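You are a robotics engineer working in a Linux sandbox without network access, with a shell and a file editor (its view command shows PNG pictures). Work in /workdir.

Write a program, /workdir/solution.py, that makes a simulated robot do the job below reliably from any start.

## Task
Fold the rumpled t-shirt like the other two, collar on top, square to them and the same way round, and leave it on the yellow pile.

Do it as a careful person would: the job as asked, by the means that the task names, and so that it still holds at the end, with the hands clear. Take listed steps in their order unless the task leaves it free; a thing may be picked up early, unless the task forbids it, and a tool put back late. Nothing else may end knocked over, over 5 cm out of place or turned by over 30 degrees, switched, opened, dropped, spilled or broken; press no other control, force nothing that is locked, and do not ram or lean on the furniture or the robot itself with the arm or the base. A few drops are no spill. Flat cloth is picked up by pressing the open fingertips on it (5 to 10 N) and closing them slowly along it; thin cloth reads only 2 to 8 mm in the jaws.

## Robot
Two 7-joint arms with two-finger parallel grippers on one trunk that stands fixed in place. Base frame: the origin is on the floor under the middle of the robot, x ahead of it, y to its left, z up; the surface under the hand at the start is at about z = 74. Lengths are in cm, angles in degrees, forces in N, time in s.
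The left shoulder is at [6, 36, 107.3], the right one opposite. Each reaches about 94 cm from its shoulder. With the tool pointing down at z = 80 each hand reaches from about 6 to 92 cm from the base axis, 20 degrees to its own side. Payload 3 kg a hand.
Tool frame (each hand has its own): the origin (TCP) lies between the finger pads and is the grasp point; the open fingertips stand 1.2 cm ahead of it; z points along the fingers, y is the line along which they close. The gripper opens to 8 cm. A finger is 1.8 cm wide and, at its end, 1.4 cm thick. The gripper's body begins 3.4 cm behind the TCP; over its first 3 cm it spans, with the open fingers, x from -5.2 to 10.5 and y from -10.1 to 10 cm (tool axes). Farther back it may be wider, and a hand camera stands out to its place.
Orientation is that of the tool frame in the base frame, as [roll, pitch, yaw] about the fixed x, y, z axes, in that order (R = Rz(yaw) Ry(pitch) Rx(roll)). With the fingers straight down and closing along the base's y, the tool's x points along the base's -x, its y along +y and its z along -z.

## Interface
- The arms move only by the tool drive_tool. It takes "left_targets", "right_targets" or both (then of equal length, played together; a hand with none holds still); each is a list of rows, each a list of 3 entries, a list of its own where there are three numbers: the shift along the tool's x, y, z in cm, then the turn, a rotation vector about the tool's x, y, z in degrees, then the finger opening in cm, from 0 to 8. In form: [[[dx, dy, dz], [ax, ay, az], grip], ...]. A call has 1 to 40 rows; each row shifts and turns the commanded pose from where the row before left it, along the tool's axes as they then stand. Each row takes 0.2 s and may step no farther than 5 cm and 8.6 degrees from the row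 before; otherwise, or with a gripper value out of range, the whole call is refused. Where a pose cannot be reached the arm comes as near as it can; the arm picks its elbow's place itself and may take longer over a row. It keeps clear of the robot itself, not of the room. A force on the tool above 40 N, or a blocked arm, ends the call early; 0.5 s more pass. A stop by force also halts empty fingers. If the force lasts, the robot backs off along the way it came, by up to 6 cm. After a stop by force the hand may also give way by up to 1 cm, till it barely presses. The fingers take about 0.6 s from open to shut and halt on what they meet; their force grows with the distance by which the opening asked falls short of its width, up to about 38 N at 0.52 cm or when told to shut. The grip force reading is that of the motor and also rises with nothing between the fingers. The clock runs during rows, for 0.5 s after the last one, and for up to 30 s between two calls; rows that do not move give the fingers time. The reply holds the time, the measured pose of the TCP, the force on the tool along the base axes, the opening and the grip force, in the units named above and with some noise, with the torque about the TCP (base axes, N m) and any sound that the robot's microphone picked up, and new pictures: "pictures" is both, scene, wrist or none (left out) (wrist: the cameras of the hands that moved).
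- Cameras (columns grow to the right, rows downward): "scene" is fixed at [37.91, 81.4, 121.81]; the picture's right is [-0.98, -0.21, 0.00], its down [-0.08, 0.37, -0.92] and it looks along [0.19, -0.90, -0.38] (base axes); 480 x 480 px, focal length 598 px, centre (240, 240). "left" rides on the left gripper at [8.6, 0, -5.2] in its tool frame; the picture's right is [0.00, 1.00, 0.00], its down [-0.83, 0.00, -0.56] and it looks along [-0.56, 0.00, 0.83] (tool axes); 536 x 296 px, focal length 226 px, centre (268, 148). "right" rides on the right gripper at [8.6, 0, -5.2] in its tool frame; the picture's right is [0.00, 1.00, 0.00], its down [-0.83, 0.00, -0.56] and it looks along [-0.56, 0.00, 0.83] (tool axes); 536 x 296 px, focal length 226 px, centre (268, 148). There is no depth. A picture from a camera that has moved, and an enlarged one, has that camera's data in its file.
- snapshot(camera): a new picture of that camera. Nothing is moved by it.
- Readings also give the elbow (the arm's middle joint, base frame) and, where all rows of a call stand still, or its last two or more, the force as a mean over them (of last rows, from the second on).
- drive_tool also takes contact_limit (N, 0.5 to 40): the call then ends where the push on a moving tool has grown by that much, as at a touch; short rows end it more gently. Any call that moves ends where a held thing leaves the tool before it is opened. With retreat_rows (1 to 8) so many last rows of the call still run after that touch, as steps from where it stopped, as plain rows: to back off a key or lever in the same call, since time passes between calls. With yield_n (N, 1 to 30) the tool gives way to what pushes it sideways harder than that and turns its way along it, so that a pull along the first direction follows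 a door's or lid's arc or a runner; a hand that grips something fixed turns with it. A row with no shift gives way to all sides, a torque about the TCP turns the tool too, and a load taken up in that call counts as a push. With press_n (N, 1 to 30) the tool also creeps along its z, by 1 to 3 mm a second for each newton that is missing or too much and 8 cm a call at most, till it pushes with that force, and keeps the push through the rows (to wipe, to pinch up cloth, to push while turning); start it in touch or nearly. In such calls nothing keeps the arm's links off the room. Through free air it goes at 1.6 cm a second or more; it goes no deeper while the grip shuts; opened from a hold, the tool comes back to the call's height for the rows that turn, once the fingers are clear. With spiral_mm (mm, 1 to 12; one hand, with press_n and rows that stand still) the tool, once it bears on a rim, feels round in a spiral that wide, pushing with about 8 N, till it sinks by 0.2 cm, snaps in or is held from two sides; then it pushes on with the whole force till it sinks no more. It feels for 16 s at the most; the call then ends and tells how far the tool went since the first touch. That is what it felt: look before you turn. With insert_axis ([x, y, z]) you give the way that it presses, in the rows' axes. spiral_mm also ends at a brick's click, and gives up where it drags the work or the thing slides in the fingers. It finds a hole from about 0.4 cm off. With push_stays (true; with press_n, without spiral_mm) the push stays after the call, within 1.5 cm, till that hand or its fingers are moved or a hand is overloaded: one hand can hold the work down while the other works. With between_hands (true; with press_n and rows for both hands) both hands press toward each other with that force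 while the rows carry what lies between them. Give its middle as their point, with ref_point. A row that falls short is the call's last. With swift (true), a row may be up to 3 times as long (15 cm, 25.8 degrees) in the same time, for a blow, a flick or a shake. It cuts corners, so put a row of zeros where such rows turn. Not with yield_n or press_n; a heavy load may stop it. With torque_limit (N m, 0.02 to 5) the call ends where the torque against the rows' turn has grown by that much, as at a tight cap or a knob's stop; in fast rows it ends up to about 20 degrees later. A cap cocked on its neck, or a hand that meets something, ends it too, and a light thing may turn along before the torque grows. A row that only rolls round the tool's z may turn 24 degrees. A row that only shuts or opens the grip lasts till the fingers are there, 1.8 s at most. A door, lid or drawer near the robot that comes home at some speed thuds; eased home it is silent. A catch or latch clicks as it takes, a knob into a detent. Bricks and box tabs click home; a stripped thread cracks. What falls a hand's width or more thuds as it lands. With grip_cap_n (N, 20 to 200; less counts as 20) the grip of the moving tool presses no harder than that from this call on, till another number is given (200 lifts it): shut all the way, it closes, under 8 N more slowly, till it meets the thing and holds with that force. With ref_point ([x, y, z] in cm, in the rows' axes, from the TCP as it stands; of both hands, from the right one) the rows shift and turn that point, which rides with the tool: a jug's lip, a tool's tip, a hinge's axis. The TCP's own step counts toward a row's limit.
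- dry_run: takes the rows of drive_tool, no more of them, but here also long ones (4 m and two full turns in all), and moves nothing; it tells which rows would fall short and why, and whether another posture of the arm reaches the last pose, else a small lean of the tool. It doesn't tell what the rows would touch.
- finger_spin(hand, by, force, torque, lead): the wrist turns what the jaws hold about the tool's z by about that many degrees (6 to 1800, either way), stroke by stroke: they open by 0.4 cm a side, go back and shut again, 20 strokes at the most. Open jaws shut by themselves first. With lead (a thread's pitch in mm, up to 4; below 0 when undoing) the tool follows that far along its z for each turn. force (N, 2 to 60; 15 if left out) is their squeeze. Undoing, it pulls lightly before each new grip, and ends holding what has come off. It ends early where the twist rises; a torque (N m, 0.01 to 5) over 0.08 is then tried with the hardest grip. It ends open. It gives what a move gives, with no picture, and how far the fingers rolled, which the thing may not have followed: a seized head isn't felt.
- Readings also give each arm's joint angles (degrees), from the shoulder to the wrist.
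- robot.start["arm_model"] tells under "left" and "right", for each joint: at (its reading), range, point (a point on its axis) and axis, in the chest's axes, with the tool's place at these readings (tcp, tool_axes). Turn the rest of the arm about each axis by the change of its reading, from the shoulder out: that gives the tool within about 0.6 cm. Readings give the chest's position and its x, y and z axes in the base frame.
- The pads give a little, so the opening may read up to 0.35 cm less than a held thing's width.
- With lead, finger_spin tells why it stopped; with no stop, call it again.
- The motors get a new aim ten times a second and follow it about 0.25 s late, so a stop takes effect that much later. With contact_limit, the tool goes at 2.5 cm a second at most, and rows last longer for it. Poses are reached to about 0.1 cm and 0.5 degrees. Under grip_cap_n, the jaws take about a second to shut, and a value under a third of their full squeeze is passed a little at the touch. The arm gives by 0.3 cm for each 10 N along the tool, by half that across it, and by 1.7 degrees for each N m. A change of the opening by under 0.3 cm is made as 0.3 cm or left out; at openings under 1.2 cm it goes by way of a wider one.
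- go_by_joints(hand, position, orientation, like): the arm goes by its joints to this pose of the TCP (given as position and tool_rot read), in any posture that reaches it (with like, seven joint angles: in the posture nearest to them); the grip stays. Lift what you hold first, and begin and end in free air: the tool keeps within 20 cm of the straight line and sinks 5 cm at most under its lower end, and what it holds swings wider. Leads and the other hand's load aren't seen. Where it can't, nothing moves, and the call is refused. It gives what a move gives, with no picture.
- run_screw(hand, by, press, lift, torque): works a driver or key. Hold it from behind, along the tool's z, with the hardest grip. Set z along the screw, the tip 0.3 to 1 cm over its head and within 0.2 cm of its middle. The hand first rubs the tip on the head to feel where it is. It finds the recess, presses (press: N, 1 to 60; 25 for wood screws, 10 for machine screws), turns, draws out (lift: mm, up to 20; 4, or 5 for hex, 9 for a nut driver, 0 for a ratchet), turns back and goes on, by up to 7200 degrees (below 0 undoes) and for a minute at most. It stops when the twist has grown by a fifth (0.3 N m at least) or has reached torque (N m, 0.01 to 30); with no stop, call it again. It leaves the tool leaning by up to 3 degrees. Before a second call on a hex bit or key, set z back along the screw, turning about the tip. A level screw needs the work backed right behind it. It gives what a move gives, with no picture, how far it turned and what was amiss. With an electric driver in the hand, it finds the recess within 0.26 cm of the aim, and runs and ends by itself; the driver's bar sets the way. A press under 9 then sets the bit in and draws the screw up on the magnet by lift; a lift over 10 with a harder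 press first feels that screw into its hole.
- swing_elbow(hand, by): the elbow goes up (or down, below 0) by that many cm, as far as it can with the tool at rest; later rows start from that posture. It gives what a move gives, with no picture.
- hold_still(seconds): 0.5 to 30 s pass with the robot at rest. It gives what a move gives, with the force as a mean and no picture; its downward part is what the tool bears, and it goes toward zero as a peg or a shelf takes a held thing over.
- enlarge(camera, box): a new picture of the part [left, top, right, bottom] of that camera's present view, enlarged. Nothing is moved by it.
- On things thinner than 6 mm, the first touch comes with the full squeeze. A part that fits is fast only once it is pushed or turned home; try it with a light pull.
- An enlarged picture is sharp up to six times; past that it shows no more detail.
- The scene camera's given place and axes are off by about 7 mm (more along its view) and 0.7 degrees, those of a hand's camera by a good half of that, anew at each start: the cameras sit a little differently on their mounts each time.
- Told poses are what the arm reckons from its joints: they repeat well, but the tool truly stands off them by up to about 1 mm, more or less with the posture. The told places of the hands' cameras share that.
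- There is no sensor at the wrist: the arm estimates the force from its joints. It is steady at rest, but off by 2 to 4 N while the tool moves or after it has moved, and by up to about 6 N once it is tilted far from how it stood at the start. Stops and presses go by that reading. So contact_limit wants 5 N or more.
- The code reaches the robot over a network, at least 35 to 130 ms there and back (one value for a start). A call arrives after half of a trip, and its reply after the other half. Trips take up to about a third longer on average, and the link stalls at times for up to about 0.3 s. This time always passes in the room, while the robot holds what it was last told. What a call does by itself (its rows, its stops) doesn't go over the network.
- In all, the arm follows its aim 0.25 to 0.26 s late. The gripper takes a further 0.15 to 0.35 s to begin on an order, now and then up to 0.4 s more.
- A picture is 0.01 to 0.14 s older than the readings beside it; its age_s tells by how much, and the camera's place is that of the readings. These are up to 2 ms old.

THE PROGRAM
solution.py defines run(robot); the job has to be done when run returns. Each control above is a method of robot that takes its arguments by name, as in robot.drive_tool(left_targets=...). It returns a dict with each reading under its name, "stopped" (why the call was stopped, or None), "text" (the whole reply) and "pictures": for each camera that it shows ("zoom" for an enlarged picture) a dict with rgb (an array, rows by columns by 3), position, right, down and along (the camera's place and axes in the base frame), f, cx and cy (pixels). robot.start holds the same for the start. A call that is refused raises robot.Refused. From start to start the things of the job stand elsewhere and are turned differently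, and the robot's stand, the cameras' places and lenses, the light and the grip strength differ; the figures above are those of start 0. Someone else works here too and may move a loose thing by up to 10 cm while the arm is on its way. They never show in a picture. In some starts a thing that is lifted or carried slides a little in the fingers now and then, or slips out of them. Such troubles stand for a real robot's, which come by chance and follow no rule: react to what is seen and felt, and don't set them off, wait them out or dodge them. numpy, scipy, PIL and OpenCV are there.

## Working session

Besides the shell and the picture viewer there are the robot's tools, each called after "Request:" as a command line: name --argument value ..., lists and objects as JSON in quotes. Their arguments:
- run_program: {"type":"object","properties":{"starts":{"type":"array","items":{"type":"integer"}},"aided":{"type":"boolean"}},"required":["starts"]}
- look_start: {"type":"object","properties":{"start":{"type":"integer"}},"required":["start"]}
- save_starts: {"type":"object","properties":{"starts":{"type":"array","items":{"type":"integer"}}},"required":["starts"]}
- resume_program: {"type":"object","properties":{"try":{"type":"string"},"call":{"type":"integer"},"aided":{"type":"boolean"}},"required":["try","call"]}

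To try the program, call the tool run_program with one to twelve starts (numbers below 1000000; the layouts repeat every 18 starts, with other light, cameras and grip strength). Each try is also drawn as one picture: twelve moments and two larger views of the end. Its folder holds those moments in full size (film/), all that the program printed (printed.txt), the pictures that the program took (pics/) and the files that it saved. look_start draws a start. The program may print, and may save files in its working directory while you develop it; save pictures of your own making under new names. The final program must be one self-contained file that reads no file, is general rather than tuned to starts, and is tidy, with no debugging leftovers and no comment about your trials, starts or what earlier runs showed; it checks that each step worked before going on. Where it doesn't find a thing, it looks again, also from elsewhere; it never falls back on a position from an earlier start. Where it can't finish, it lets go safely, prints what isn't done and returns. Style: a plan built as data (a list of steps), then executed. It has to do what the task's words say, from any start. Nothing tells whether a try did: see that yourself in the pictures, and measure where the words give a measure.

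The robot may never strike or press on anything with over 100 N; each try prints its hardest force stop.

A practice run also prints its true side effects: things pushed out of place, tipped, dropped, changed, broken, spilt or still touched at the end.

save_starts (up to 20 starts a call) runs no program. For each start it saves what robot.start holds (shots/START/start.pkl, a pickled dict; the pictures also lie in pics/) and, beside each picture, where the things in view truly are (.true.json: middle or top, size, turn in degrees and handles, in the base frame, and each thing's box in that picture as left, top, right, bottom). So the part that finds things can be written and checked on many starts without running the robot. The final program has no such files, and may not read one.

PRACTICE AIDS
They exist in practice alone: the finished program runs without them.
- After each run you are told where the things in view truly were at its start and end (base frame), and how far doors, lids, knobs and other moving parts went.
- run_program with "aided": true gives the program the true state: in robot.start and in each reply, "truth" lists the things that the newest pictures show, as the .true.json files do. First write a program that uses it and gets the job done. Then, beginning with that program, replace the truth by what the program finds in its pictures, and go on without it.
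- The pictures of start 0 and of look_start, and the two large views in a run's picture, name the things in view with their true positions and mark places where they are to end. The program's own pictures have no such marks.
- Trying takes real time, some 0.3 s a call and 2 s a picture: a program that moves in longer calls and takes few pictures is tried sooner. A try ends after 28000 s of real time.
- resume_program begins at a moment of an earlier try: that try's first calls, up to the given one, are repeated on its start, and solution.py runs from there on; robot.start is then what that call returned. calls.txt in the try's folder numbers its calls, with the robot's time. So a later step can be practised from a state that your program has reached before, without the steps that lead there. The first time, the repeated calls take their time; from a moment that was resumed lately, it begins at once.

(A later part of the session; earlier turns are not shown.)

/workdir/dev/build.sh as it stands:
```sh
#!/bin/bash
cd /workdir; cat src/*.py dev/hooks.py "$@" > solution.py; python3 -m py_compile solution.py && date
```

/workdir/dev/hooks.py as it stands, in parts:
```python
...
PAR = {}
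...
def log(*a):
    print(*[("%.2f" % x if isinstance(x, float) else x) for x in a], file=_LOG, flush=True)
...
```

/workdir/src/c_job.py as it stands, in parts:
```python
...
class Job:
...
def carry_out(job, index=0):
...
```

Request:
run_program --starts '[0,3,5,7,8,10,14,15,17]' --aided true

```text
start 0: the program ran to its end; ended at 48 s after 27 calls; force stops 0; side effects: none; picture: runs/033_start0/film.png
truly, at the start (base frame, cm): yellow pile top [52.2, -29.4, 78.0], turned -122.0 degrees; yellow t-shirt middle [70.3, 33.3, 76.2], its own corners (two of the hem, then the upper outer ends) [[75.0, 36.3, 74.3], [69.9, 32.7, 74.2], [66.2, 39.0, 74.1], [76.2, 22.5, 74.2]], the middle of its top edge [66.2, 29.2, 74.2], 22% lying open; yellow pile middle [51.5, -29.6, 77.1], turned -121.0 degrees; folded yellow t-shirt middle [52.4, -29.3, 75.0], turned -123.0 degrees
truly, at the end (base frame, cm): yellow pile top [52.2, -29.4, 78.0], turned -122.0 degrees; yellow t-shirt middle [70.3, 33.3, 76.2], its own corners (two of the hem, then the upper outer ends) [[75.0, 36.3, 74.3], [69.9, 32.7, 74.2], [66.2, 39.0, 74.1], [76.2, 22.5, 74.2]], the middle of its top edge [66.2, 29.2, 74.2], 22% lying open; yellow pile middle [51.5, -29.6, 77.1], turned -121.0 degrees; folded yellow t-shirt middle [52.4, -29.3, 75.0], turned -123.0 degrees

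start 3: the program ran to its end; ended at 77 s after 38 calls; force stops 3, the hardest at 43 N; side effects: smocks was pushed out of place; picture: runs/033_start3/film.png
truly, at the start (base frame, cm): yellow pile top [57.1, -65.8, 78.0], turned -65.0 degrees; yellow t-shirt middle [67.7, -5.4, 76.2], its own corners (two of the hem, then the upper outer ends) [[72.1, -2.0, 74.3], [67.4, -6.1, 74.2], [63.2, -0.1, 74.1], [74.5, -15.7, 74.1]], the middle of its top edge [64.0, -9.8, 74.2], 22% lying open
truly, at the end (base frame, cm): yellow pile top [47.1, -45.5, 78.0], turned -63.0 degrees; yellow t-shirt middle [67.7, -5.4, 76.2], its own corners (two of the hem, then the upper outer ends) [[72.1, -2.0, 74.3], [67.4, -6.1, 74.2], [63.2, -0.1, 74.1], [74.5, -15.7, 74.1]], the middle of its top edge [64.0, -9.8, 74.2], 22% lying open; yellow pile middle [46.8, -46.1, 77.1], turned -62.0 degrees; folded yellow t-shirt middle [47.7, -46.5, 75.0], turned -62.0 degrees

start 5: the program ran to its end; ended at 47 s after 27 calls; force stops 0; side effects: none; picture: runs/033_start5/film.png
truly, at the start (base frame, cm): yellow pile top [51.8, -33.5, 78.0], turned -86.0 degrees; yellow t-shirt middle [64.2, 20.4, 76.2], its own corners (two of the hem, then the upper outer ends) [[69.6, 21.8, 74.3], [63.7, 20.0, 74.2], [62.2, 27.1, 74.1], [66.4, 8.3, 74.2]], the middle of its top edge [59.1, 17.9, 74.2], 22% lying open; yellow pile middle [51.3, -34.0, 77.1], turned -85.0 degrees; folded yellow t-shirt middle [52.5, -33.2, 75.0], turned -87.0 degrees
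truly, at the end (base frame, cm): yellow pile top [51.8, -33.5, 78.0], turned -86.0 degrees; yellow t-shirt middle [64.2, 20.4, 76.2], its own corners (two of the hem, then the upper outer ends) [[69.6, 21.8, 74.3], [63.7, 20.0, 74.2], [62.2, 27.1, 74.1], [66.4, 8.3, 74.2]], the middle of its top edge [59.1, 17.9, 74.2], 22% lying open; yellow pile middle [51.3, -34.0, 77.1], turned -85.0 degrees; folded yellow t-shirt middle [52.5, -33.2, 75.0], turned -87.0 degrees

start 7: the program ran to its end; ended at 41 s after 28 calls; force stops 0; side effects: none; picture: runs/033_start7/film.png
truly, at the start (base frame, cm): yellow pile top [61.6, -19.3, 78.0], turned -67.0 degrees; yellow t-shirt middle [74.5, 48.4, 76.2], its own corners (two of the hem, then the upper outer ends) [[79.4, 51.0, 74.3], [74.1, 47.8, 74.2], [70.9, 54.5, 74.1], [79.4, 37.1, 74.1]], the middle of its top edge [70.1, 44.7, 74.2], 22% lying open; yellow pile middle [61.3, -20.0, 77.1], turned -66.0 degrees; folded yellow t-shirt middle [62.1, -19.3, 75.0], turned -69.0 degrees
truly, at the end (base frame, cm): yellow pile top [61.6, -19.3, 78.0], turned -67.0 degrees; yellow t-shirt middle [74.5, 48.4, 76.2], its own corners (two of the hem, then the upper outer ends) [[79.4, 51.0, 74.3], [74.1, 47.8, 74.2], [70.9, 54.5, 74.1], [79.4, 37.1, 74.1]], the middle of its top edge [70.1, 44.7, 74.2], 22% lying open; yellow pile middle [61.3, -20.0, 77.1], turned -66.0 degrees; folded yellow t-shirt middle [62.1, -19.3, 75.0], turned -69.0 degrees

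start 8: the program ran to its end; ended at 46 s after 28 calls; force stops 0; side effects: none; picture: runs/033_start8/film.png
truly, at the start (base frame, cm): yellow pile top [63.7, -21.2, 78.0], turned -82.0 degrees; yellow t-shirt middle [78.3, 34.7, 76.2], its own corners (two of the hem, then the upper outer ends) [[82.3, 38.6, 74.3], [78.1, 34.1, 74.2], [73.2, 39.6, 74.1], [86.2, 25.3, 74.2]], the middle of its top edge [75.1, 29.9, 74.2], 22% lying open; yellow pile middle [63.2, -21.7, 77.1], turned -80.0 degrees; folded yellow t-shirt middle [64.3, -20.5, 75.0], turned -83.0 degrees
truly, at the end (base frame, cm): yellow pile top [63.7, -21.2, 78.0], turned -82.0 degrees; yellow t-shirt middle [78.3, 34.7, 76.2], its own corners (two of the hem, then the upper outer ends) [[82.3, 38.6, 74.3], [78.1, 34.1, 74.2], [73.2, 39.6, 74.1], [86.2, 25.3, 74.2]], the middle of its top edge [75.1, 29.9, 74.2], 22% lying open; yellow pile middle [63.2, -21.7, 77.1], turned -80.0 degrees; folded yellow t-shirt middle [64.3, -20.5, 75.0], turned -83.0 degrees

start 10: the program ran to its end; ended at 47 s after 27 calls; force stops 0; side effects: none; picture: runs/033_start10/film.png
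truly, at the start (base frame, cm): yellow pile top [58.1, -43.1, 78.0], turned -87.0 degrees; yellow t-shirt middle [67.7, 16.2, 76.2], its own corners (two of the hem, then the upper outer ends) [[73.3, 16.5, 74.3], [67.1, 15.9, 74.2], [67.0, 23.2, 74.1], [67.4, 3.9, 74.2]], the middle of its top edge [62.1, 14.7, 74.2], 22% lying open; yellow pile middle [57.6, -43.6, 77.1], turned -86.0 degrees; folded yellow t-shirt middle [58.9, -43.0, 75.0], turned -89.0 degrees
truly, at the end (base frame, cm): yellow pile top [58.1, -43.1, 78.0], turned -87.0 degrees; yellow t-shirt middle [67.7, 16.2, 76.2], its own corners (two of the hem, then the upper outer ends) [[73.3, 16.5, 74.3], [67.1, 15.9, 74.2], [67.0, 23.2, 74.1], [67.4, 3.9, 74.2]], the middle of its top edge [62.1, 14.7, 74.2], 22% lying open; yellow pile middle [57.6, -43.6, 77.1], turned -86.0 degrees; folded yellow t-shirt middle [58.9, -43.0, 75.0], turned -89.0 degrees

start 14: the program ran to its end; ended at 41 s after 25 calls; force stops 0; side effects: none; picture: runs/033_start14/film.png
truly, at the start (base frame, cm): yellow pile top [48.3, -18.0, 78.0], turned -70.0 degrees; yellow t-shirt middle [64.1, 38.1, 76.2], its own corners (two of the hem, then the upper outer ends) [[68.9, 40.9, 74.3], [63.8, 37.5, 74.2], [60.2, 44.0, 74.1], [69.6, 27.1, 74.1]], the middle of its top edge [59.9, 34.2, 74.2], 22% lying open; yellow pile middle [48.0, -18.6, 77.1], turned -69.0 degrees; folded yellow t-shirt middle [48.8, -17.8, 75.0], turned -72.0 degrees
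truly, at the end (base frame, cm): yellow pile top [48.3, -18.0, 78.0], turned -70.0 degrees; yellow t-shirt middle [64.1, 38.1, 76.2], its own corners (two of the hem, then the upper outer ends) [[68.9, 40.9, 74.3], [63.8, 37.5, 74.2], [60.2, 44.0, 74.1], [69.6, 27.1, 74.1]], the middle of its top edge [59.9, 34.2, 74.2], 22% lying open; yellow pile middle [48.0, -18.6, 77.1], turned -69.0 degrees; folded yellow t-shirt middle [48.8, -17.8, 75.0], turned -72.0 degrees

start 15: the program ran to its end; ended at 50 s after 28 calls; force stops 0; side effects: none; picture: runs/033_start15/film.png
truly, at the start (base frame, cm): yellow pile top [66.1, -33.2, 78.0], turned -99.0 degrees; yellow t-shirt middle [81.4, 20.5, 76.2], its own corners (two of the hem, then the upper outer ends) [[86.7, 22.1, 74.3], [80.9, 20.0, 74.2], [78.9, 27.1, 74.1], [84.2, 8.5, 74.1]], the middle of its top edge [76.3, 17.6, 74.2], 22% lying open; yellow pile middle [65.5, -33.6, 77.1], turned -98.0 degrees; folded yellow t-shirt middle [66.5, -34.0, 75.0], turned -100.0 degrees
truly, at the end (base frame, cm): yellow pile top [66.1, -33.2, 78.0], turned -99.0 degrees; yellow t-shirt middle [81.4, 20.5, 76.2], its own corners (two of the hem, then the upper outer ends) [[86.7, 22.1, 74.3], [80.9, 20.0, 74.2], [78.9, 27.1, 74.1], [84.2, 8.5, 74.1]], the middle of its top edge [76.3, 17.6, 74.2], 22% lying open; yellow pile middle [65.5, -33.6, 77.1], turned -98.0 degrees; folded yellow t-shirt middle [66.5, -34.0, 75.0], turned -100.0 degrees

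start 17: the program ran to its end; ended at 49 s after 28 calls; force stops 0; side effects: none; picture: runs/033_start17/film.png
truly, at the start (base frame, cm): yellow pile top [67.6, -30.8, 78.0], turned -88.0 degrees; yellow t-shirt middle [76.8, 22.6, 76.2], its own corners (two of the hem, then the upper outer ends) [[82.1, 24.4, 74.3], [76.4, 22.1, 74.2], [74.3, 29.2, 74.1], [79.9, 10.7, 74.2]], the middle of its top edge [71.9, 19.7, 74.2], 22% lying open; yellow pile middle [67.1, -31.2, 77.1], turned -86.0 degrees; folded yellow t-shirt middle [68.4, -30.6, 75.0], turned -89.0 degrees
truly, at the end (base frame, cm): yellow pile top [67.6, -30.8, 78.0], turned -88.0 degrees; yellow t-shirt middle [76.8, 22.6, 76.2], its own corners (two of the hem, then the upper outer ends) [[82.1, 24.4, 74.3], [76.4, 22.1, 74.2], [74.3, 29.2, 74.1], [79.9, 10.7, 74.2]], the middle of its top edge [71.9, 19.7, 74.2], 22% lying open; yellow pile middle [67.1, -31.2, 77.1], turned -86.0 degrees; folded yellow t-shirt middle [68.4, -30.6, 75.0], turned -89.0 degrees
```

```bash
cd /workdir; for s in 0 5 7 8 10 14 15 17; do echo == $s; grep -E "!!|SETB|down|off|Trace|Err|hang" runs/033_start$s/log.txt | cut -c1-200; done; echo; cat runs/033_start3/log.txt | cut -c1-220; cat runs/033_start3/calls.txt | cut -c1-200 | tail -28
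```

```text
== 0
   !! #12 ['left hand out of reach, approached as far as the arm can: row 1']
PEEK #13 hang 10.56 0.00
   down #14 t 23.50 l [47.98, -18.63, 81.8] Fz1.0 w0.0 g28.5 r [40.86, -31.01, 81.73] Fz-0.2 w0.0 g28.2
   off #17 t 27.30 l [45.87, -17.41, 90.8] Fz-0.3 w4.65 g0.1 r [38.77, -29.85, 90.67] Fz-0.6 w4.65 g0.1
   !! #22 ['left hand out of reach, approached as far as the arm can: row 1']
PEEK #23 hang 10.56 0.00
   down #24 t 45.30 l [47.34, -18.25, 81.62] Fz0.9 w0.0 g24.2 r [40.75, -30.48, 81.82] Fz0.2 w0.0 g29.7
   off #27 t 48.20 l [45.18, -16.91, 90.61] Fz-0.4 w4.0 g0.1 r [38.61, -29.24, 90.69] Fz-0.9 w4.0 g0.1
== 5
   !! #12 ['left hand out of reach, approached as far as the arm can: row 1']
PEEK #13 hang 10.47 0.00
   down #14 t 23.40 l [42.69, -27.04, 81.79] Fz-1.0 w0.0 g27.6 r [44.15, -41.63, 81.67] Fz0.2 w0.0 g28.6
   off #17 t 26.10 l [40.25, -27.27, 90.79] Fz1.8 w4.64 g0.1 r [41.66, -41.91, 90.64] Fz-0.2 w4.62 g0.0
   !! #22 ['left hand out of reach, approached as far as the arm can: row 1']
PEEK #23 hang 10.47 0.00
   down #24 t 43.20 l [42.18, -27.13, 81.62] Fz0.3 w0.0 g28.2 r [43.61, -41.66, 81.69] Fz1.5 w0.0 g28.6
   off #27 t 47.40 l [39.58, -27.43, 90.6] Fz1.6 w4.0 g0.0 r [41.18, -41.91, 90.62] Fz-0.7 w4.0 g0.1
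== 7
   !! #12 ['left hand out of reach, approached as far as the arm can: row 1']
PEEK #13 hang 10.26 0.00
   down #14 t 17.80 l [50.83, -16.78, 81.73] Fz1.7 w0.0 g13.3 r [56.7, -29.98, 81.7] Fz0.4 w0.0 g17.0
   off #17 t 20.90 l [48.69, -17.8, 90.74] Fz0.1 w4.62 g0.1 r [54.37, -30.97, 90.69] Fz0.3 w4.58 g0.0
   !! #22 ['left hand out of reach, approached as far as the arm can: row 1']
   !! #23 ['right hand out of reach, approached as far as the arm can: row 1']
PEEK #24 hang 10.26 0.00
   down #25 t 37.00 l [50.1, -17.14, 81.55] Fz2.0 w0.0 g16.5 r [56.0, -30.44, 81.58] Fz-0.8 w0.0 g16.1
   off #28 t 40.80 l [47.88, -18.16, 90.47] Fz2.1 w4.0 g0.0 r [53.78, -31.45, 90.51] Fz-1.5 w4.0 g0.2
== 8
   !! #12 ['left hand out of reach, approached as far as the arm can: row 1']
PEEK #13 hang 10.36 0.00
   down #14 t 22.40 l [53.85, -16.01, 81.66] Fz-0.1 w0.0 g32.1 r [56.47, -30.09, 81.65] Fz-0.4 w0.0 g31.6
   off #17 t 25.20 l [51.41, -16.32, 90.51] Fz-2.0 w4.59 g0.0 r [53.96, -30.57, 90.64] Fz-0.3 w4.62 g0.1
   !! #22 ['left hand out of reach, approached as far as the arm can: row 1']
   !! #23 ['right hand out of reach, approached as far as the arm can: row 1']
PEEK #24 hang 10.36 0.00
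   down #25 t 41.50 l [53.32, -15.68, 81.56] Fz-0.3 w0.0 g32.3 r [55.74, -30.01, 81.47] Fz-1.6 w0.0 g31.1
   off #28 t 45.70 l [50.77, -16.21, 90.54] Fz-0.1 w4.0 g0.1 r [53.21, -30.61, 90.5] Fz1.2 w4.0 g0.0
== 10
   !! #12 ['left hand out of reach, approached as far as the arm can: row 1']
PEEK #13 hang 9.51 1.00
   down #14 t 23.20 l [47.88, -36.42, 81.71] Fz-0.5 w0.0 g20.2 r [48.97, -51.03, 81.83] Fz1.9 w0.0 g21.6
   off #17 t 27.40 l [45.47, -36.73, 90.69] Fz0.1 w4.56 g0.0 r [46.52, -51.26, 90.88] Fz1.9 w4.64 g0.0
   !! #22 ['left hand out of reach, approached as far as the arm can: row 1']
PEEK #23 hang 9.51 1.00
   down #24 t 44.80 l [47.26, -36.57, 81.62] Fz0.4 w0.0 g22.0 r [48.38, -50.95, 81.49] Fz2.8 w0.0 g21.5
   off #27 t 47.40 l [44.82, -36.76, 90.43] Fz-1.9 w4.02 g0.0 r [45.76, -51.21, 90.48] Fz2.0 w4.02 g0.0
== 14
PEEK #12 hang 10.48 0.00
   down #13 t 20.70 l [37.3, -14.79, 81.81] Fz-1.4 w0.0 g22.5 r [42.46, -28.39, 81.8] Fz2.2 w0.0 g20.8
   off #16 t 23.40 l [34.95, -15.74, 90.74] Fz-1.6 w4.62 g0.1 r [40.13, -29.39, 90.7] Fz-0.2 w4.62 g0.0
PEEK #21 hang 10.48 0.00
   down #22 t 37.80 l [36.65, -15.1, 81.59] Fz-2.1 w0.0 g22.4 r [42.43, -28.61, 81.64] Fz0.8 w0.0 g22.2
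   off #25 t 41.30 l [34.45, -16.13, 90.54] Fz-0.7 w4.01 g0.0 r [40.01, -29.68, 90.58] Fz0.7 w4.01 g0.0
== 15
   !! #12 ['left hand out of reach, approached as far as the arm can: row 1']
PEEK #13 hang 8.60 2.00
   down #14 t 24.60 l [57.81, -25.03, 81.76] Fz0.7 w0.0 g23.5 r [55.77, -39.33, 81.76] Fz-0.6 w0.0 g23.9
   off #17 t 28.10 l [55.37, -24.77, 90.61] Fz1.0 w4.63 g0.1 r [53.32, -39.17, 90.74] Fz-1.7 w4.58 g0.2
   !! #22 ['left hand out of reach, approached as far as the arm can: row 1']
   !! #23 ['right hand out of reach, approached as far as the arm can: row 1']
PEEK #24 hang 8.60 2.00
   down #25 t 46.60 l [56.92, -25.09, 81.65] Fz1.1 w0.0 g23.3 r [55.17, -39.4, 81.63] Fz-0.1 w0.0 g23.1
   !! #28 ['right hand out of reach, approached as far as the arm can: row 1 (row 1: joint 6 at its end (1 is at the shoulder); short by 2.5 cm and 0.0 degrees)']
   off #28 t 49.70 l [54.41, -24.75, 81.61] Fz-0.4 w4.0 g0.0 r [55.17, -39.41, 81.63] Fz-0.6 w4.0 g0.0
== 17
   !! #12 ['left hand out of reach, approached as far as the arm can: row 1']
PEEK #13 hang 10.62 0.00
   down #14 t 24.50 l [57.48, -23.85, 81.68] Fz-2.5 w0.0 g19.9 r [58.18, -38.28, 81.75] Fz-1.0 w0.0 g19.2
   off #17 t 27.30 l [54.94, -24.08, 90.69] Fz-1.8 w4.59 g0.0 r [55.67, -38.37, 90.73] Fz-1.6 w4.56 g0.1
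   !! #22 ['left hand out of reach, approached as far as the arm can: row 1']
   !! #23 ['right hand out of reach, approached as far as the arm can: row 1']
PEEK #24 hang 10.62 0.00
   down #25 t 45.40 l [56.92, -23.75, 81.38] Fz-1.5 w0.0 g19.9 r [57.54, -38.35, 81.45] Fz-1.7 w0.0 g20.1
   off #28 t 48.80 l [54.3, -23.98, 90.35] Fz-4.0 w4.0 g0.0 r [54.94, -38.64, 90.31] Fz-2.6 w4.0 g0.0

   TRUE #2 [[72.1, -2.0, 74.3], [67.4, -6.1, 74.2], [63.2, -0.1, 74.1], [74.5, -15.7, 74.1]] neck [64.0, -9.8, 74.2] open 0.22 top 80.50
   TRUE #3 [[72.1, -2.0, 74.3], [67.4, -6.1, 74.2], [63.2, -0.1, 74.1], [74.5, -15.7, 74.1]] neck [64.0, -9.8, 74.2] open 0.22 top 80.50
   TRUE #5 [[72.1, -2.0, 74.3], [67.4, -6.1, 74.2], [63.2, -0.1, 74.1], [74.5, -15.7, 74.1]] neck [64.0, -9.8, 74.2] open 0.22 top 80.50
PILE #5
collar 0.99979436 [4.4 0. ]
pile [ 56.9 -66.2] 26.57 [22.  18.4] [4.4 0. ]
survey 36.00 -95.40 10.20 [ 56.9 -66.2] 26.57 [22.  18.4] [66.6 -6.3] bench [ 76.  -14.9]
   TRUE #7 [[72.1, -2.0, 74.3], [67.4, -6.1, 74.2], [63.2, -0.1, 74.1], [74.5, -15.7, 74.1]] neck [64.0, -9.8, 74.2] open 0.22 top 80.50
PILE #7
collar 1.0 [4.4 0.2]
pile [ 56.8 -66.2] 26.18 [22.  18.4] [4.4 0.2]
   TRUE #14 [[72.1, -2.0, 74.3], [67.4, -6.1, 74.2], [63.2, -0.1, 74.1], [74.5, -15.7, 74.1]] neck [64.0, -9.8, 74.2] open 0.22 top 80.50
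PILE #14
collar 1.0 [4.4 0. ]
pile [ 47. -46.] 29.74 [22.1 18.1] [4.4 0. ]
LEAN 0 gap 13.80
   TRUE #19 [[72.1, -2.0, 74.3], [67.4, -6.1, 74.2], [63.2, -0.1, 74.1], [74.5, -15.7, 74.1]] neck [64.0, -9.8, 74.2] open 0.22 top 80.50
PEEK #19 hang 10.55 0.00
   down #20 t 43.40 l [36.07, -43.81, 81.75] Fz-0.2 w0.0 g24.7 r [43.28, -56.58, 81.71] Fz1.1 w0.0 g27.0
   TRUE #21 [[72.1, -2.0, 74.3], [67.4, -6.1, 74.2], [63.2, -0.1, 74.1], [74.5, -15.7, 74.1]] neck [64.0, -9.8, 74.2] open 0.22 top 80.50
PEEK #21 end
   off #23 t 47.50 l [33.93, -45.0, 90.64] Fz-0.8 w4.56 g0.1 r [41.07, -57.88, 90.6] Fz-0.6 w4.56 g0.0
LEAN 35 gap 13.80
   TRUE #29 [[72.1, -2.0, 74.3], [67.4, -6.1, 74.2], [63.2, -0.1, 74.1], [74.5, -15.7, 74.1]] neck [64.0, -9.8, 74.2] open 0.22 top 80.50
PEEK #29 hang 10.55 0.00
   down #30 t 67.00 l [35.35, -44.01, 81.44] Fz1.2 w0.0 g24.0 r [42.57, -56.65, 81.64] Fz1.3 w0.0 g27.3
   TRUE #31 [[72.1, -2.0, 74.3], [67.4, -6.1, 74.2], [63.2, -0.1, 74.1], [74.5, -15.7, 74.1]] neck [64.0, -9.8, 74.2] open 0.22 top 80.50
PEEK #31 end
   !! #33 ["left hand out of reach, approached as far as the arm can: row 1 (row 1: the arm would meet the robot's body; short by 2.5 cm and 2.0 degrees)"]
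   off #33 t 69.30 l [35.42, -43.95, 81.4] Fz1.2 w4.0 g0.0 r [40.38, -57.87, 81.63] Fz0.5 w4.0 g0.1
   !! #34 ['left hand out of reach, approached as far as the arm can: row 1 (row 1: the arm would meet the other arm; short by 8.8 cm and 0.0 degrees)']
   !! #35 ['right hand out of reach, approached as far as the arm can: row 8 (row 8: the arm would meet the other arm; short by 2.5 cm and 5.0 degrees)', 'stopped in row 8 (right hand): the force on the tool passed its l
   !! #36 ['left hand out of reach, approached as far as the arm can: row 2 (row 2: the arm would meet the other arm; short by 4.5 cm and 4.0 degrees)', 'stopped in row 3 (right hand): the force on the tool passed its li
   !! #37 ['right hand out of reach, approached as far as the arm can: row 1 (row 1: the arm would meet the other arm; short by 1.4 cm and 3.0 degrees)']
   !! #38 ['left hand out of reach, approached as far as the arm can: row 2 (row 2: the arm would meet the other arm; short by 4.7 cm and 4.0 degrees)', 'stopped in row 3 (right hand): the force on the tool passed its li
Traceback (most recent call last):
  File "solution.py", line 1403, in run
    job.return_pile()
    ~~~~~~~~~~~~~~~^^
  File "solution.py", line 1247, in return_pile
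    self.slide_pile(self.pile_home, 30)
    ~~~~~~~~~~~~~~~^^^^^^^^^^^^^^^^^^^^
  File "solution.py", line 1226, in slide_pile
    self.withdraw({hand: pose(pile.origin, 4, 18), OTHER[hand]: self.aside(OTHER[hand])})
    ~~~~~~~~~~~~~^^^^^^^^^^^^^^^^^^^^^^^^^^^^^^^^^^^^^^^^^^^^^^^^^^^^^^^^^^^^^^^^^^^^^^^^
  File "solution.py", line 818, in withdraw
    arms.travel(**paths)
    ~~~~~~~~~~~^^^^^^^^^
  File "solution.py", line 219, in travel
    raise Setback("a move did not arrive: " + stopped)
<run_path>.Setback: a move did not arrive: out of reach

11 26.1 s drive_tool
12 27.7 s drive_tool
13 29.7 s drive_tool
14 29.9 s snapshot
15 32.1 s drive_tool
16 34.3 s drive_tool
17 36.2 s drive_tool
18 39.4 s drive_tool
19 39.6 s snapshot
20 43.4 s drive_tool
21 43.5 s snapshot
22 44.9 s drive_tool
23 47.5 s drive_tool
24 50.4 s drive_tool
25 54.5 s go_by_joints
26 57.3 s drive_tool
27 59.9 s drive_tool
28 62.5 s drive_tool
29 62.6 s snapshot
30 67.0 s drive_tool
31 67.1 s snapshot
32 68.5 s drive_tool
33 69.3 s drive_tool
34 70.7 s drive_tool
35 73.7 s drive_tool
36 74.8 s drive_tool
37 75.6 s drive_tool
38 77.3 s drive_tool
```

View /workdir/runs/033_start3/film.png

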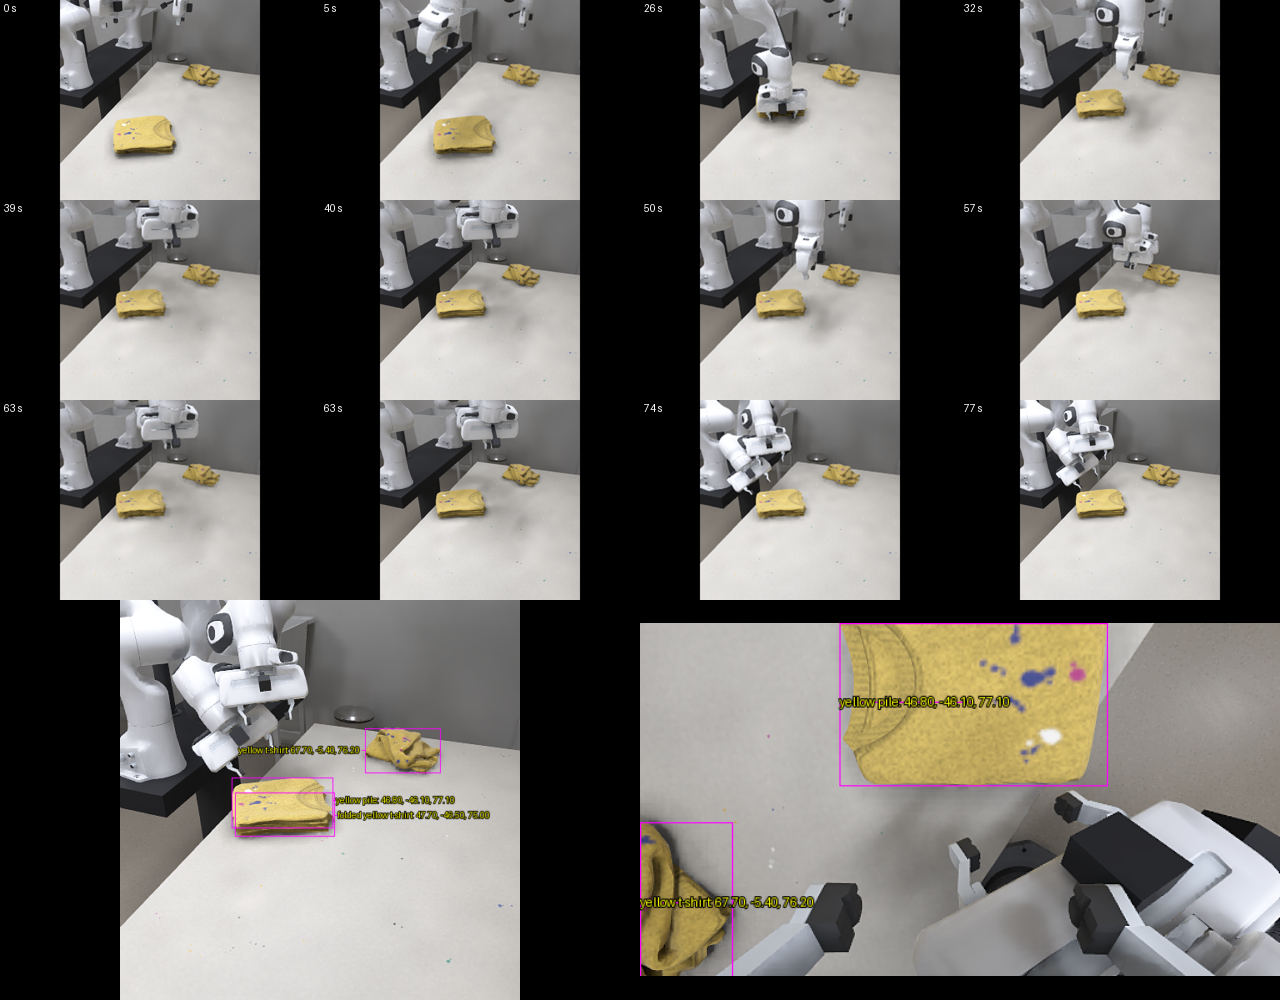

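```bash
cd /workdir; cat > dev/e18.py <<'EOF'
def run(robot):
    global SETBACKS
    SETBACKS = 6
    h = int(abs(robot.start["left_position"][1] * 100 + robot.start["right_position"][0] * 100))
    PAR.update(until=230, no_retry=True, steep=h % 2, lean=18 * (h // 2 % 2))
    log("PAR", PAR)
    try:
        carry_out(Job(robot))
    except Exception:
        log(traceback.format_exc())
EOF
dev/build.sh dev/e18.py
```

```text
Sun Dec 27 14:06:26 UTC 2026
```

Request:
run_program --starts '[39,41,43,44,46,47,48,49,50,51,52,36]' --aided true

```text
start 39: the program ran to its end; ended at 243 s after 148 calls; force stops 0; side effects: none; picture: runs/034_start39/film.png
truly, at the start (base frame, cm): yellow pile top [57.1, -65.8, 78.0], turned -65.0 degrees; yellow t-shirt middle [67.7, -5.4, 76.2], its own corners (two of the hem, then the upper outer ends) [[72.1, -2.0, 74.3], [67.4, -6.1, 74.2], [63.2, -0.1, 74.1], [74.5, -15.7, 74.1]], the middle of its top edge [64.0, -9.8, 74.2], 22% lying open; yellow pile middle [56.9, -66.5, 77.1], turned -63.0 degrees; folded yellow t-shirt middle [57.5, -66.0, 75.0], turned -66.0 degrees
truly, at the end (base frame, cm): yellow pile top [57.1, -65.8, 78.0], turned -65.0 degrees; yellow t-shirt middle [49.7, -17.3, 75.3], its own corners (two of the hem, then the upper outer ends) [[60.6, -14.2, 75.2], [61.8, -15.8, 75.4], [41.0, -18.5, 74.6], [40.9, -20.2, 76.4]], the middle of its top edge [34.3, -20.5, 73.9], 36% lying open
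time

start 41: the program ran to its end; ended at 256 s after 149 calls; force stops 0; side effects: none; picture: runs/034_start41/film.png
truly, at the start (base frame, cm): yellow pile top [51.8, -33.5, 78.0], turned -86.0 degrees; yellow t-shirt middle [64.2, 20.4, 76.2], its own corners (two of the hem, then the upper outer ends) [[69.6, 21.8, 74.3], [63.7, 20.0, 74.2], [62.2, 27.1, 74.1], [66.4, 8.3, 74.2]], the middle of its top edge [59.1, 17.9, 74.2], 22% lying open; yellow pile middle [51.3, -34.0, 77.1], turned -85.0 degrees; folded yellow t-shirt middle [52.5, -33.2, 75.0], turned -87.0 degrees
truly, at the end (base frame, cm): yellow pile top [51.8, -33.5, 78.0], turned -86.0 degrees; yellow t-shirt middle [49.3, -33.5, 79.7], its own corners (two of the hem, then the upper outer ends) [[54.7, -27.1, 78.3], [57.2, -35.8, 78.3], [51.9, -31.0, 80.6], [53.3, -36.7, 79.3]], the middle of its top edge [61.9, -31.9, 78.3], 28% lying open; yellow pile middle [51.3, -34.0, 77.1], turned -85.0 degrees; folded yellow t-shirt middle [52.5, -33.2, 75.0], turned -87.0 degrees

start 43: the program ran to its end; ended at 243 s after 132 calls; force stops 0; side effects: none; picture: runs/034_start43/film.png
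truly, at the start (base frame, cm): yellow pile top [61.6, -19.3, 78.0], turned -67.0 degrees; yellow t-shirt middle [74.5, 48.4, 76.2], its own corners (two of the hem, then the upper outer ends) [[79.4, 51.0, 74.3], [74.1, 47.8, 74.2], [70.9, 54.5, 74.1], [79.4, 37.2, 74.1]], the middle of its top edge [70.0, 44.7, 74.2], 22% lying open; yellow pile middle [61.3, -19.9, 77.1], turned -66.0 degrees; folded yellow t-shirt middle [62.1, -19.3, 75.0], turned -69.0 degrees
truly, at the end (base frame, cm): yellow pile top [61.6, -19.3, 78.0], turned -67.0 degrees; yellow t-shirt middle [55.6, 18.8, 74.5], its own corners (two of the hem, then the upper outer ends) [[68.2, -1.4, 74.4], [41.6, -1.6, 74.2], [32.7, 24.4, 71.1], [73.7, 29.6, 75.2]], the middle of its top edge [53.9, 37.0, 74.2], 90% lying open; yellow pile middle [61.3, -19.9, 77.1], turned -66.0 degrees; folded yellow t-shirt middle [62.1, -19.3, 75.0], turned -69.0 degrees
time

start 44: the program ran to its end; ended at 259 s after 145 calls; force stops 0; side effects: none; picture: runs/034_start44/film.png
truly, at the start (base frame, cm): yellow pile top [63.7, -21.2, 78.0], turned -82.0 degrees; yellow t-shirt middle [78.3, 34.7, 76.2], its own corners (two of the hem, then the upper outer ends) [[82.3, 38.5, 74.3], [78.1, 34.0, 74.2], [73.2, 39.5, 74.1], [86.2, 25.3, 74.2]], the middle of its top edge [75.1, 29.9, 74.2], 22% lying open; yellow pile middle [63.2, -21.7, 77.1], turned -80.0 degrees; folded yellow t-shirt middle [64.3, -20.6, 75.0], turned -83.0 degrees
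truly, at the end (base frame, cm): yellow pile top [63.7, -21.2, 78.0], turned -82.0 degrees; yellow t-shirt middle [56.3, 15.1, 74.5], its own corners (two of the hem, then the upper outer ends) [[78.9, 27.5, 75.0], [77.3, 9.5, 76.5], [46.2, 16.1, 76.0], [44.0, 29.2, 76.0]], the middle of its top edge [38.5, 12.7, 71.1], 69% lying open; yellow pile middle [63.2, -21.7, 77.1], turned -80.0 degrees; folded yellow t-shirt middle [64.3, -20.6, 75.0], turned -83.0 degrees
time

start 46: the program ran to its end; ended at 233 s after 133 calls; force stops 0; side effects: none; picture: runs/034_start46/film.png
truly, at the start (base frame, cm): yellow pile top [58.1, -43.2, 78.0], turned -87.0 degrees; yellow t-shirt middle [67.7, 16.2, 76.2], its own corners (two of the hem, then the upper outer ends) [[73.3, 16.4, 74.3], [67.1, 15.8, 74.2], [67.0, 23.2, 74.1], [67.4, 3.9, 74.2]], the middle of its top edge [62.1, 14.7, 74.2], 22% lying open; yellow pile middle [57.6, -43.7, 77.1], turned -86.0 degrees; folded yellow t-shirt middle [58.8, -43.0, 75.0], turned -89.0 degrees
truly, at the end (base frame, cm): yellow pile top [58.1, -43.2, 78.0], turned -87.0 degrees; yellow t-shirt middle [55.8, -42.5, 79.5], its own corners (two of the hem, then the upper outer ends) [[60.1, -31.7, 74.4], [60.7, -48.2, 79.2], [60.6, -39.7, 79.3], [60.3, -42.1, 78.3]], the middle of its top edge [68.2, -43.2, 78.4], 31% lying open; yellow pile middle [57.6, -43.7, 77.1], turned -86.0 degrees; folded yellow t-shirt middle [58.8, -43.0, 75.0], turned -89.0 degrees

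start 47: the program ran to its end; ended at 280 s after 166 calls; force stops 0; side effects: none; picture: runs/034_start47/film.png
truly, at the start (base frame, cm): yellow pile top [67.1, -28.3, 78.0], turned -70.0 degrees; yellow t-shirt middle [81.7, 33.7, 76.2], its own corners (two of the hem, then the upper outer ends) [[86.7, 36.1, 74.3], [81.3, 33.1, 74.2], [78.3, 39.8, 74.1], [86.3, 22.2, 74.1]], the middle of its top edge [77.2, 30.0, 74.2], 22% lying open; yellow pile middle [66.8, -28.9, 77.1], turned -68.0 degrees; folded yellow t-shirt middle [67.6, -28.1, 75.0], turned -71.0 degrees
truly, at the end (base frame, cm): yellow pile top [67.1, -28.3, 78.0], turned -70.0 degrees; yellow t-shirt middle [65.1, -29.2, 79.7], its own corners (two of the hem, then the upper outer ends) [[69.7, -23.4, 78.3], [73.8, -31.9, 78.6], [70.2, -27.0, 80.7], [70.7, -28.1, 78.9]], the middle of its top edge [76.4, -23.4, 78.3], 30% lying open; yellow pile middle [66.8, -28.9, 77.1], turned -68.0 degrees; folded yellow t-shirt middle [67.6, -28.1, 75.0], turned -71.0 degrees

start 48: the program ran to its end; ended at 239 s after 145 calls; force stops 0; side effects: none; picture: runs/034_start48/film.png
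truly, at the start (base frame, cm): yellow pile top [51.6, -31.2, 78.0], turned -84.0 degrees; yellow t-shirt middle [71.5, 33.3, 76.2], its own corners (two of the hem, then the upper outer ends) [[76.1, 36.4, 74.3], [71.1, 32.7, 74.2], [67.3, 39.0, 74.1], [77.5, 22.6, 74.2]], the middle of its top edge [67.4, 29.2, 74.2], 22% lying open; yellow pile middle [51.1, -31.8, 77.1], turned -83.0 degrees; folded yellow t-shirt middle [52.3, -30.8, 75.0], turned -86.0 degrees
truly, at the end (base frame, cm): yellow pile top [51.6, -31.2, 78.0], turned -84.0 degrees; yellow t-shirt middle [62.1, 5.0, 74.6], its own corners (two of the hem, then the upper outer ends) [[39.7, -8.6, 74.2], [44.3, 18.6, 74.9], [70.8, 26.6, 74.1], [68.0, -18.5, 75.1]], the middle of its top edge [69.6, 7.5, 74.6], 78% lying open; yellow pile middle [51.1, -31.8, 77.1], turned -83.0 degrees; folded yellow t-shirt middle [52.3, -30.8, 75.0], turned -86.0 degrees
time

start 49: the program ran to its end; ended at 224 s after 141 calls; force stops 0; side effects: none; picture: runs/034_start49/film.png
truly, at the start (base frame, cm): yellow pile top [55.9, -35.1, 78.0], turned -87.0 degrees; yellow t-shirt middle [73.8, 32.0, 76.2], its own corners (two of the hem, then the upper outer ends) [[78.5, 35.0, 74.3], [73.4, 31.4, 74.2], [69.7, 37.7, 74.1], [79.7, 21.2, 74.2]], the middle of its top edge [69.7, 27.9, 74.2], 22% lying open; yellow pile middle [55.4, -35.6, 77.1], turned -86.0 degrees; folded yellow t-shirt middle [56.7, -34.9, 75.0], turned -88.0 degrees
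truly, at the end (base frame, cm): yellow pile top [55.9, -35.1, 78.0], turned -87.0 degrees; yellow t-shirt middle [53.4, -34.8, 79.6], its own corners (two of the hem, then the upper outer ends) [[59.3, -29.7, 78.5], [61.3, -39.2, 78.3], [58.4, -30.4, 80.6], [59.5, -37.4, 79.8]], the middle of its top edge [66.3, -33.4, 78.3], 29% lying open; yellow pile middle [55.4, -35.6, 77.1], turned -86.0 degrees; folded yellow t-shirt middle [56.7, -34.9, 75.0], turned -88.0 degrees

start 50: the program ran to its end; ended at 240 s after 142 calls; force stops 0; side effects: none; picture: runs/034_start50/film.png
truly, at the start (base frame, cm): yellow pile top [48.3, -18.0, 78.0], turned -70.0 degrees; yellow t-shirt middle [64.1, 38.1, 76.2], its own corners (two of the hem, then the upper outer ends) [[68.9, 40.9, 74.3], [63.8, 37.5, 74.2], [60.2, 43.9, 74.1], [69.6, 27.1, 74.1]], the middle of its top edge [59.9, 34.2, 74.2], 22% lying open; yellow pile middle [48.0, -18.6, 77.1], turned -69.0 degrees; folded yellow t-shirt middle [48.8, -17.8, 75.0], turned -72.0 degrees
truly, at the end (base frame, cm): yellow pile top [48.3, -18.0, 78.0], turned -70.0 degrees; yellow t-shirt middle [60.2, 18.5, 74.6], its own corners (two of the hem, then the upper outer ends) [[40.6, 34.8, 74.9], [37.9, 4.5, 74.4], [74.0, -1.0, 75.4], [70.6, 35.1, 75.2]], the middle of its top edge [64.2, 18.2, 75.0], 76% lying open; yellow pile middle [48.0, -18.6, 77.1], turned -69.0 degrees; folded yellow t-shirt middle [48.8, -17.8, 75.0], turned -72.0 degrees
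time

start 51: the program ran to its end; ended at 244 s after 141 calls; force stops 0; side effects: none; picture: runs/034_start51/film.png
truly, at the start (base frame, cm): yellow pile top [66.1, -33.3, 78.0], turned -99.0 degrees; yellow t-shirt middle [81.4, 20.4, 76.2], its own corners (two of the hem, then the upper outer ends) [[86.7, 22.1, 74.3], [80.9, 19.9, 74.2], [78.9, 27.0, 74.1], [84.2, 8.5, 74.1]], the middle of its top edge [76.4, 17.6, 74.2], 22% lying open; yellow pile middle [65.5, -33.6, 77.1], turned -98.0 degrees; folded yellow t-shirt middle [66.5, -34.0, 75.0], turned -100.0 degrees
truly, at the end (base frame, cm): yellow pile top [66.1, -33.3, 78.0], turned -99.0 degrees; yellow t-shirt middle [62.7, -32.5, 79.9], its own corners (two of the hem, then the upper outer ends) [[69.7, -24.8, 77.9], [65.8, -38.9, 78.3], [68.6, -30.9, 80.1], [65.5, -34.9, 78.8]], the middle of its top edge [74.9, -34.0, 78.3], 28% lying open; yellow pile middle [65.5, -33.6, 77.1], turned -98.0 degrees; folded yellow t-shirt middle [66.5, -34.0, 75.0], turned -100.0 degrees

start 52: the program ran to its end; ended at 270 s after 161 calls; force stops 0; side effects: none; picture: runs/034_start52/film.png
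truly, at the start (base frame, cm): yellow pile top [48.7, -40.0, 78.0], turned -68.0 degrees; yellow t-shirt middle [64.3, 25.7, 76.2], its own corners (two of the hem, then the upper outer ends) [[69.8, 26.6, 74.3], [63.8, 25.3, 74.2], [62.8, 32.6, 74.1], [65.5, 13.5, 74.2]], the middle of its top edge [58.9, 23.6, 74.2], 22% lying open; yellow pile middle [48.4, -40.6, 77.1], turned -67.0 degrees; folded yellow t-shirt middle [49.2, -39.9, 75.0], turned -70.0 degrees
truly, at the end (base frame, cm): yellow pile top [48.7, -40.0, 78.0], turned -68.0 degrees; yellow t-shirt middle [56.2, 0.3, 74.7], its own corners (two of the hem, then the upper outer ends) [[67.3, -24.4, 74.4], [51.3, -5.4, 74.1], [67.3, 25.4, 75.2], [38.7, -11.2, 74.3]], the middle of its top edge [44.9, 14.0, 74.2], 69% lying open; yellow pile middle [48.4, -40.6, 77.1], turned -67.0 degrees; folded yellow t-shirt middle [49.2, -39.9, 75.0], turned -70.0 degrees
time

start 36: the program ran to its end; ended at 247 s after 146 calls; force stops 0; side effects: none; picture: runs/034_start36/film.png
truly, at the start (base frame, cm): yellow pile top [52.2, -29.5, 78.0], turned -122.0 degrees; yellow t-shirt middle [70.3, 33.3, 76.2], its own corners (two of the hem, then the upper outer ends) [[75.0, 36.3, 74.3], [70.0, 32.7, 74.2], [66.2, 39.0, 74.1], [76.2, 22.5, 74.2]], the middle of its top edge [66.2, 29.2, 74.2], 22% lying open; yellow pile middle [51.5, -29.6, 77.1], turned -121.0 degrees; folded yellow t-shirt middle [52.3, -29.3, 75.0], turned -123.0 degrees
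truly, at the end (base frame, cm): yellow pile top [52.2, -29.5, 78.0], turned -122.0 degrees; yellow t-shirt middle [49.9, -29.4, 79.6], its own corners (two of the hem, then the upper outer ends) [[57.9, -26.6, 78.3], [53.2, -37.2, 78.6], [56.1, -32.3, 79.5], [52.8, -32.2, 79.0]], the middle of its top edge [60.5, -36.3, 78.3], 32% lying open; yellow pile middle [51.5, -29.6, 77.1], turned -121.0 degrees; folded yellow t-shirt middle [52.3, -29.3, 75.0], turned -123.0 degrees
```

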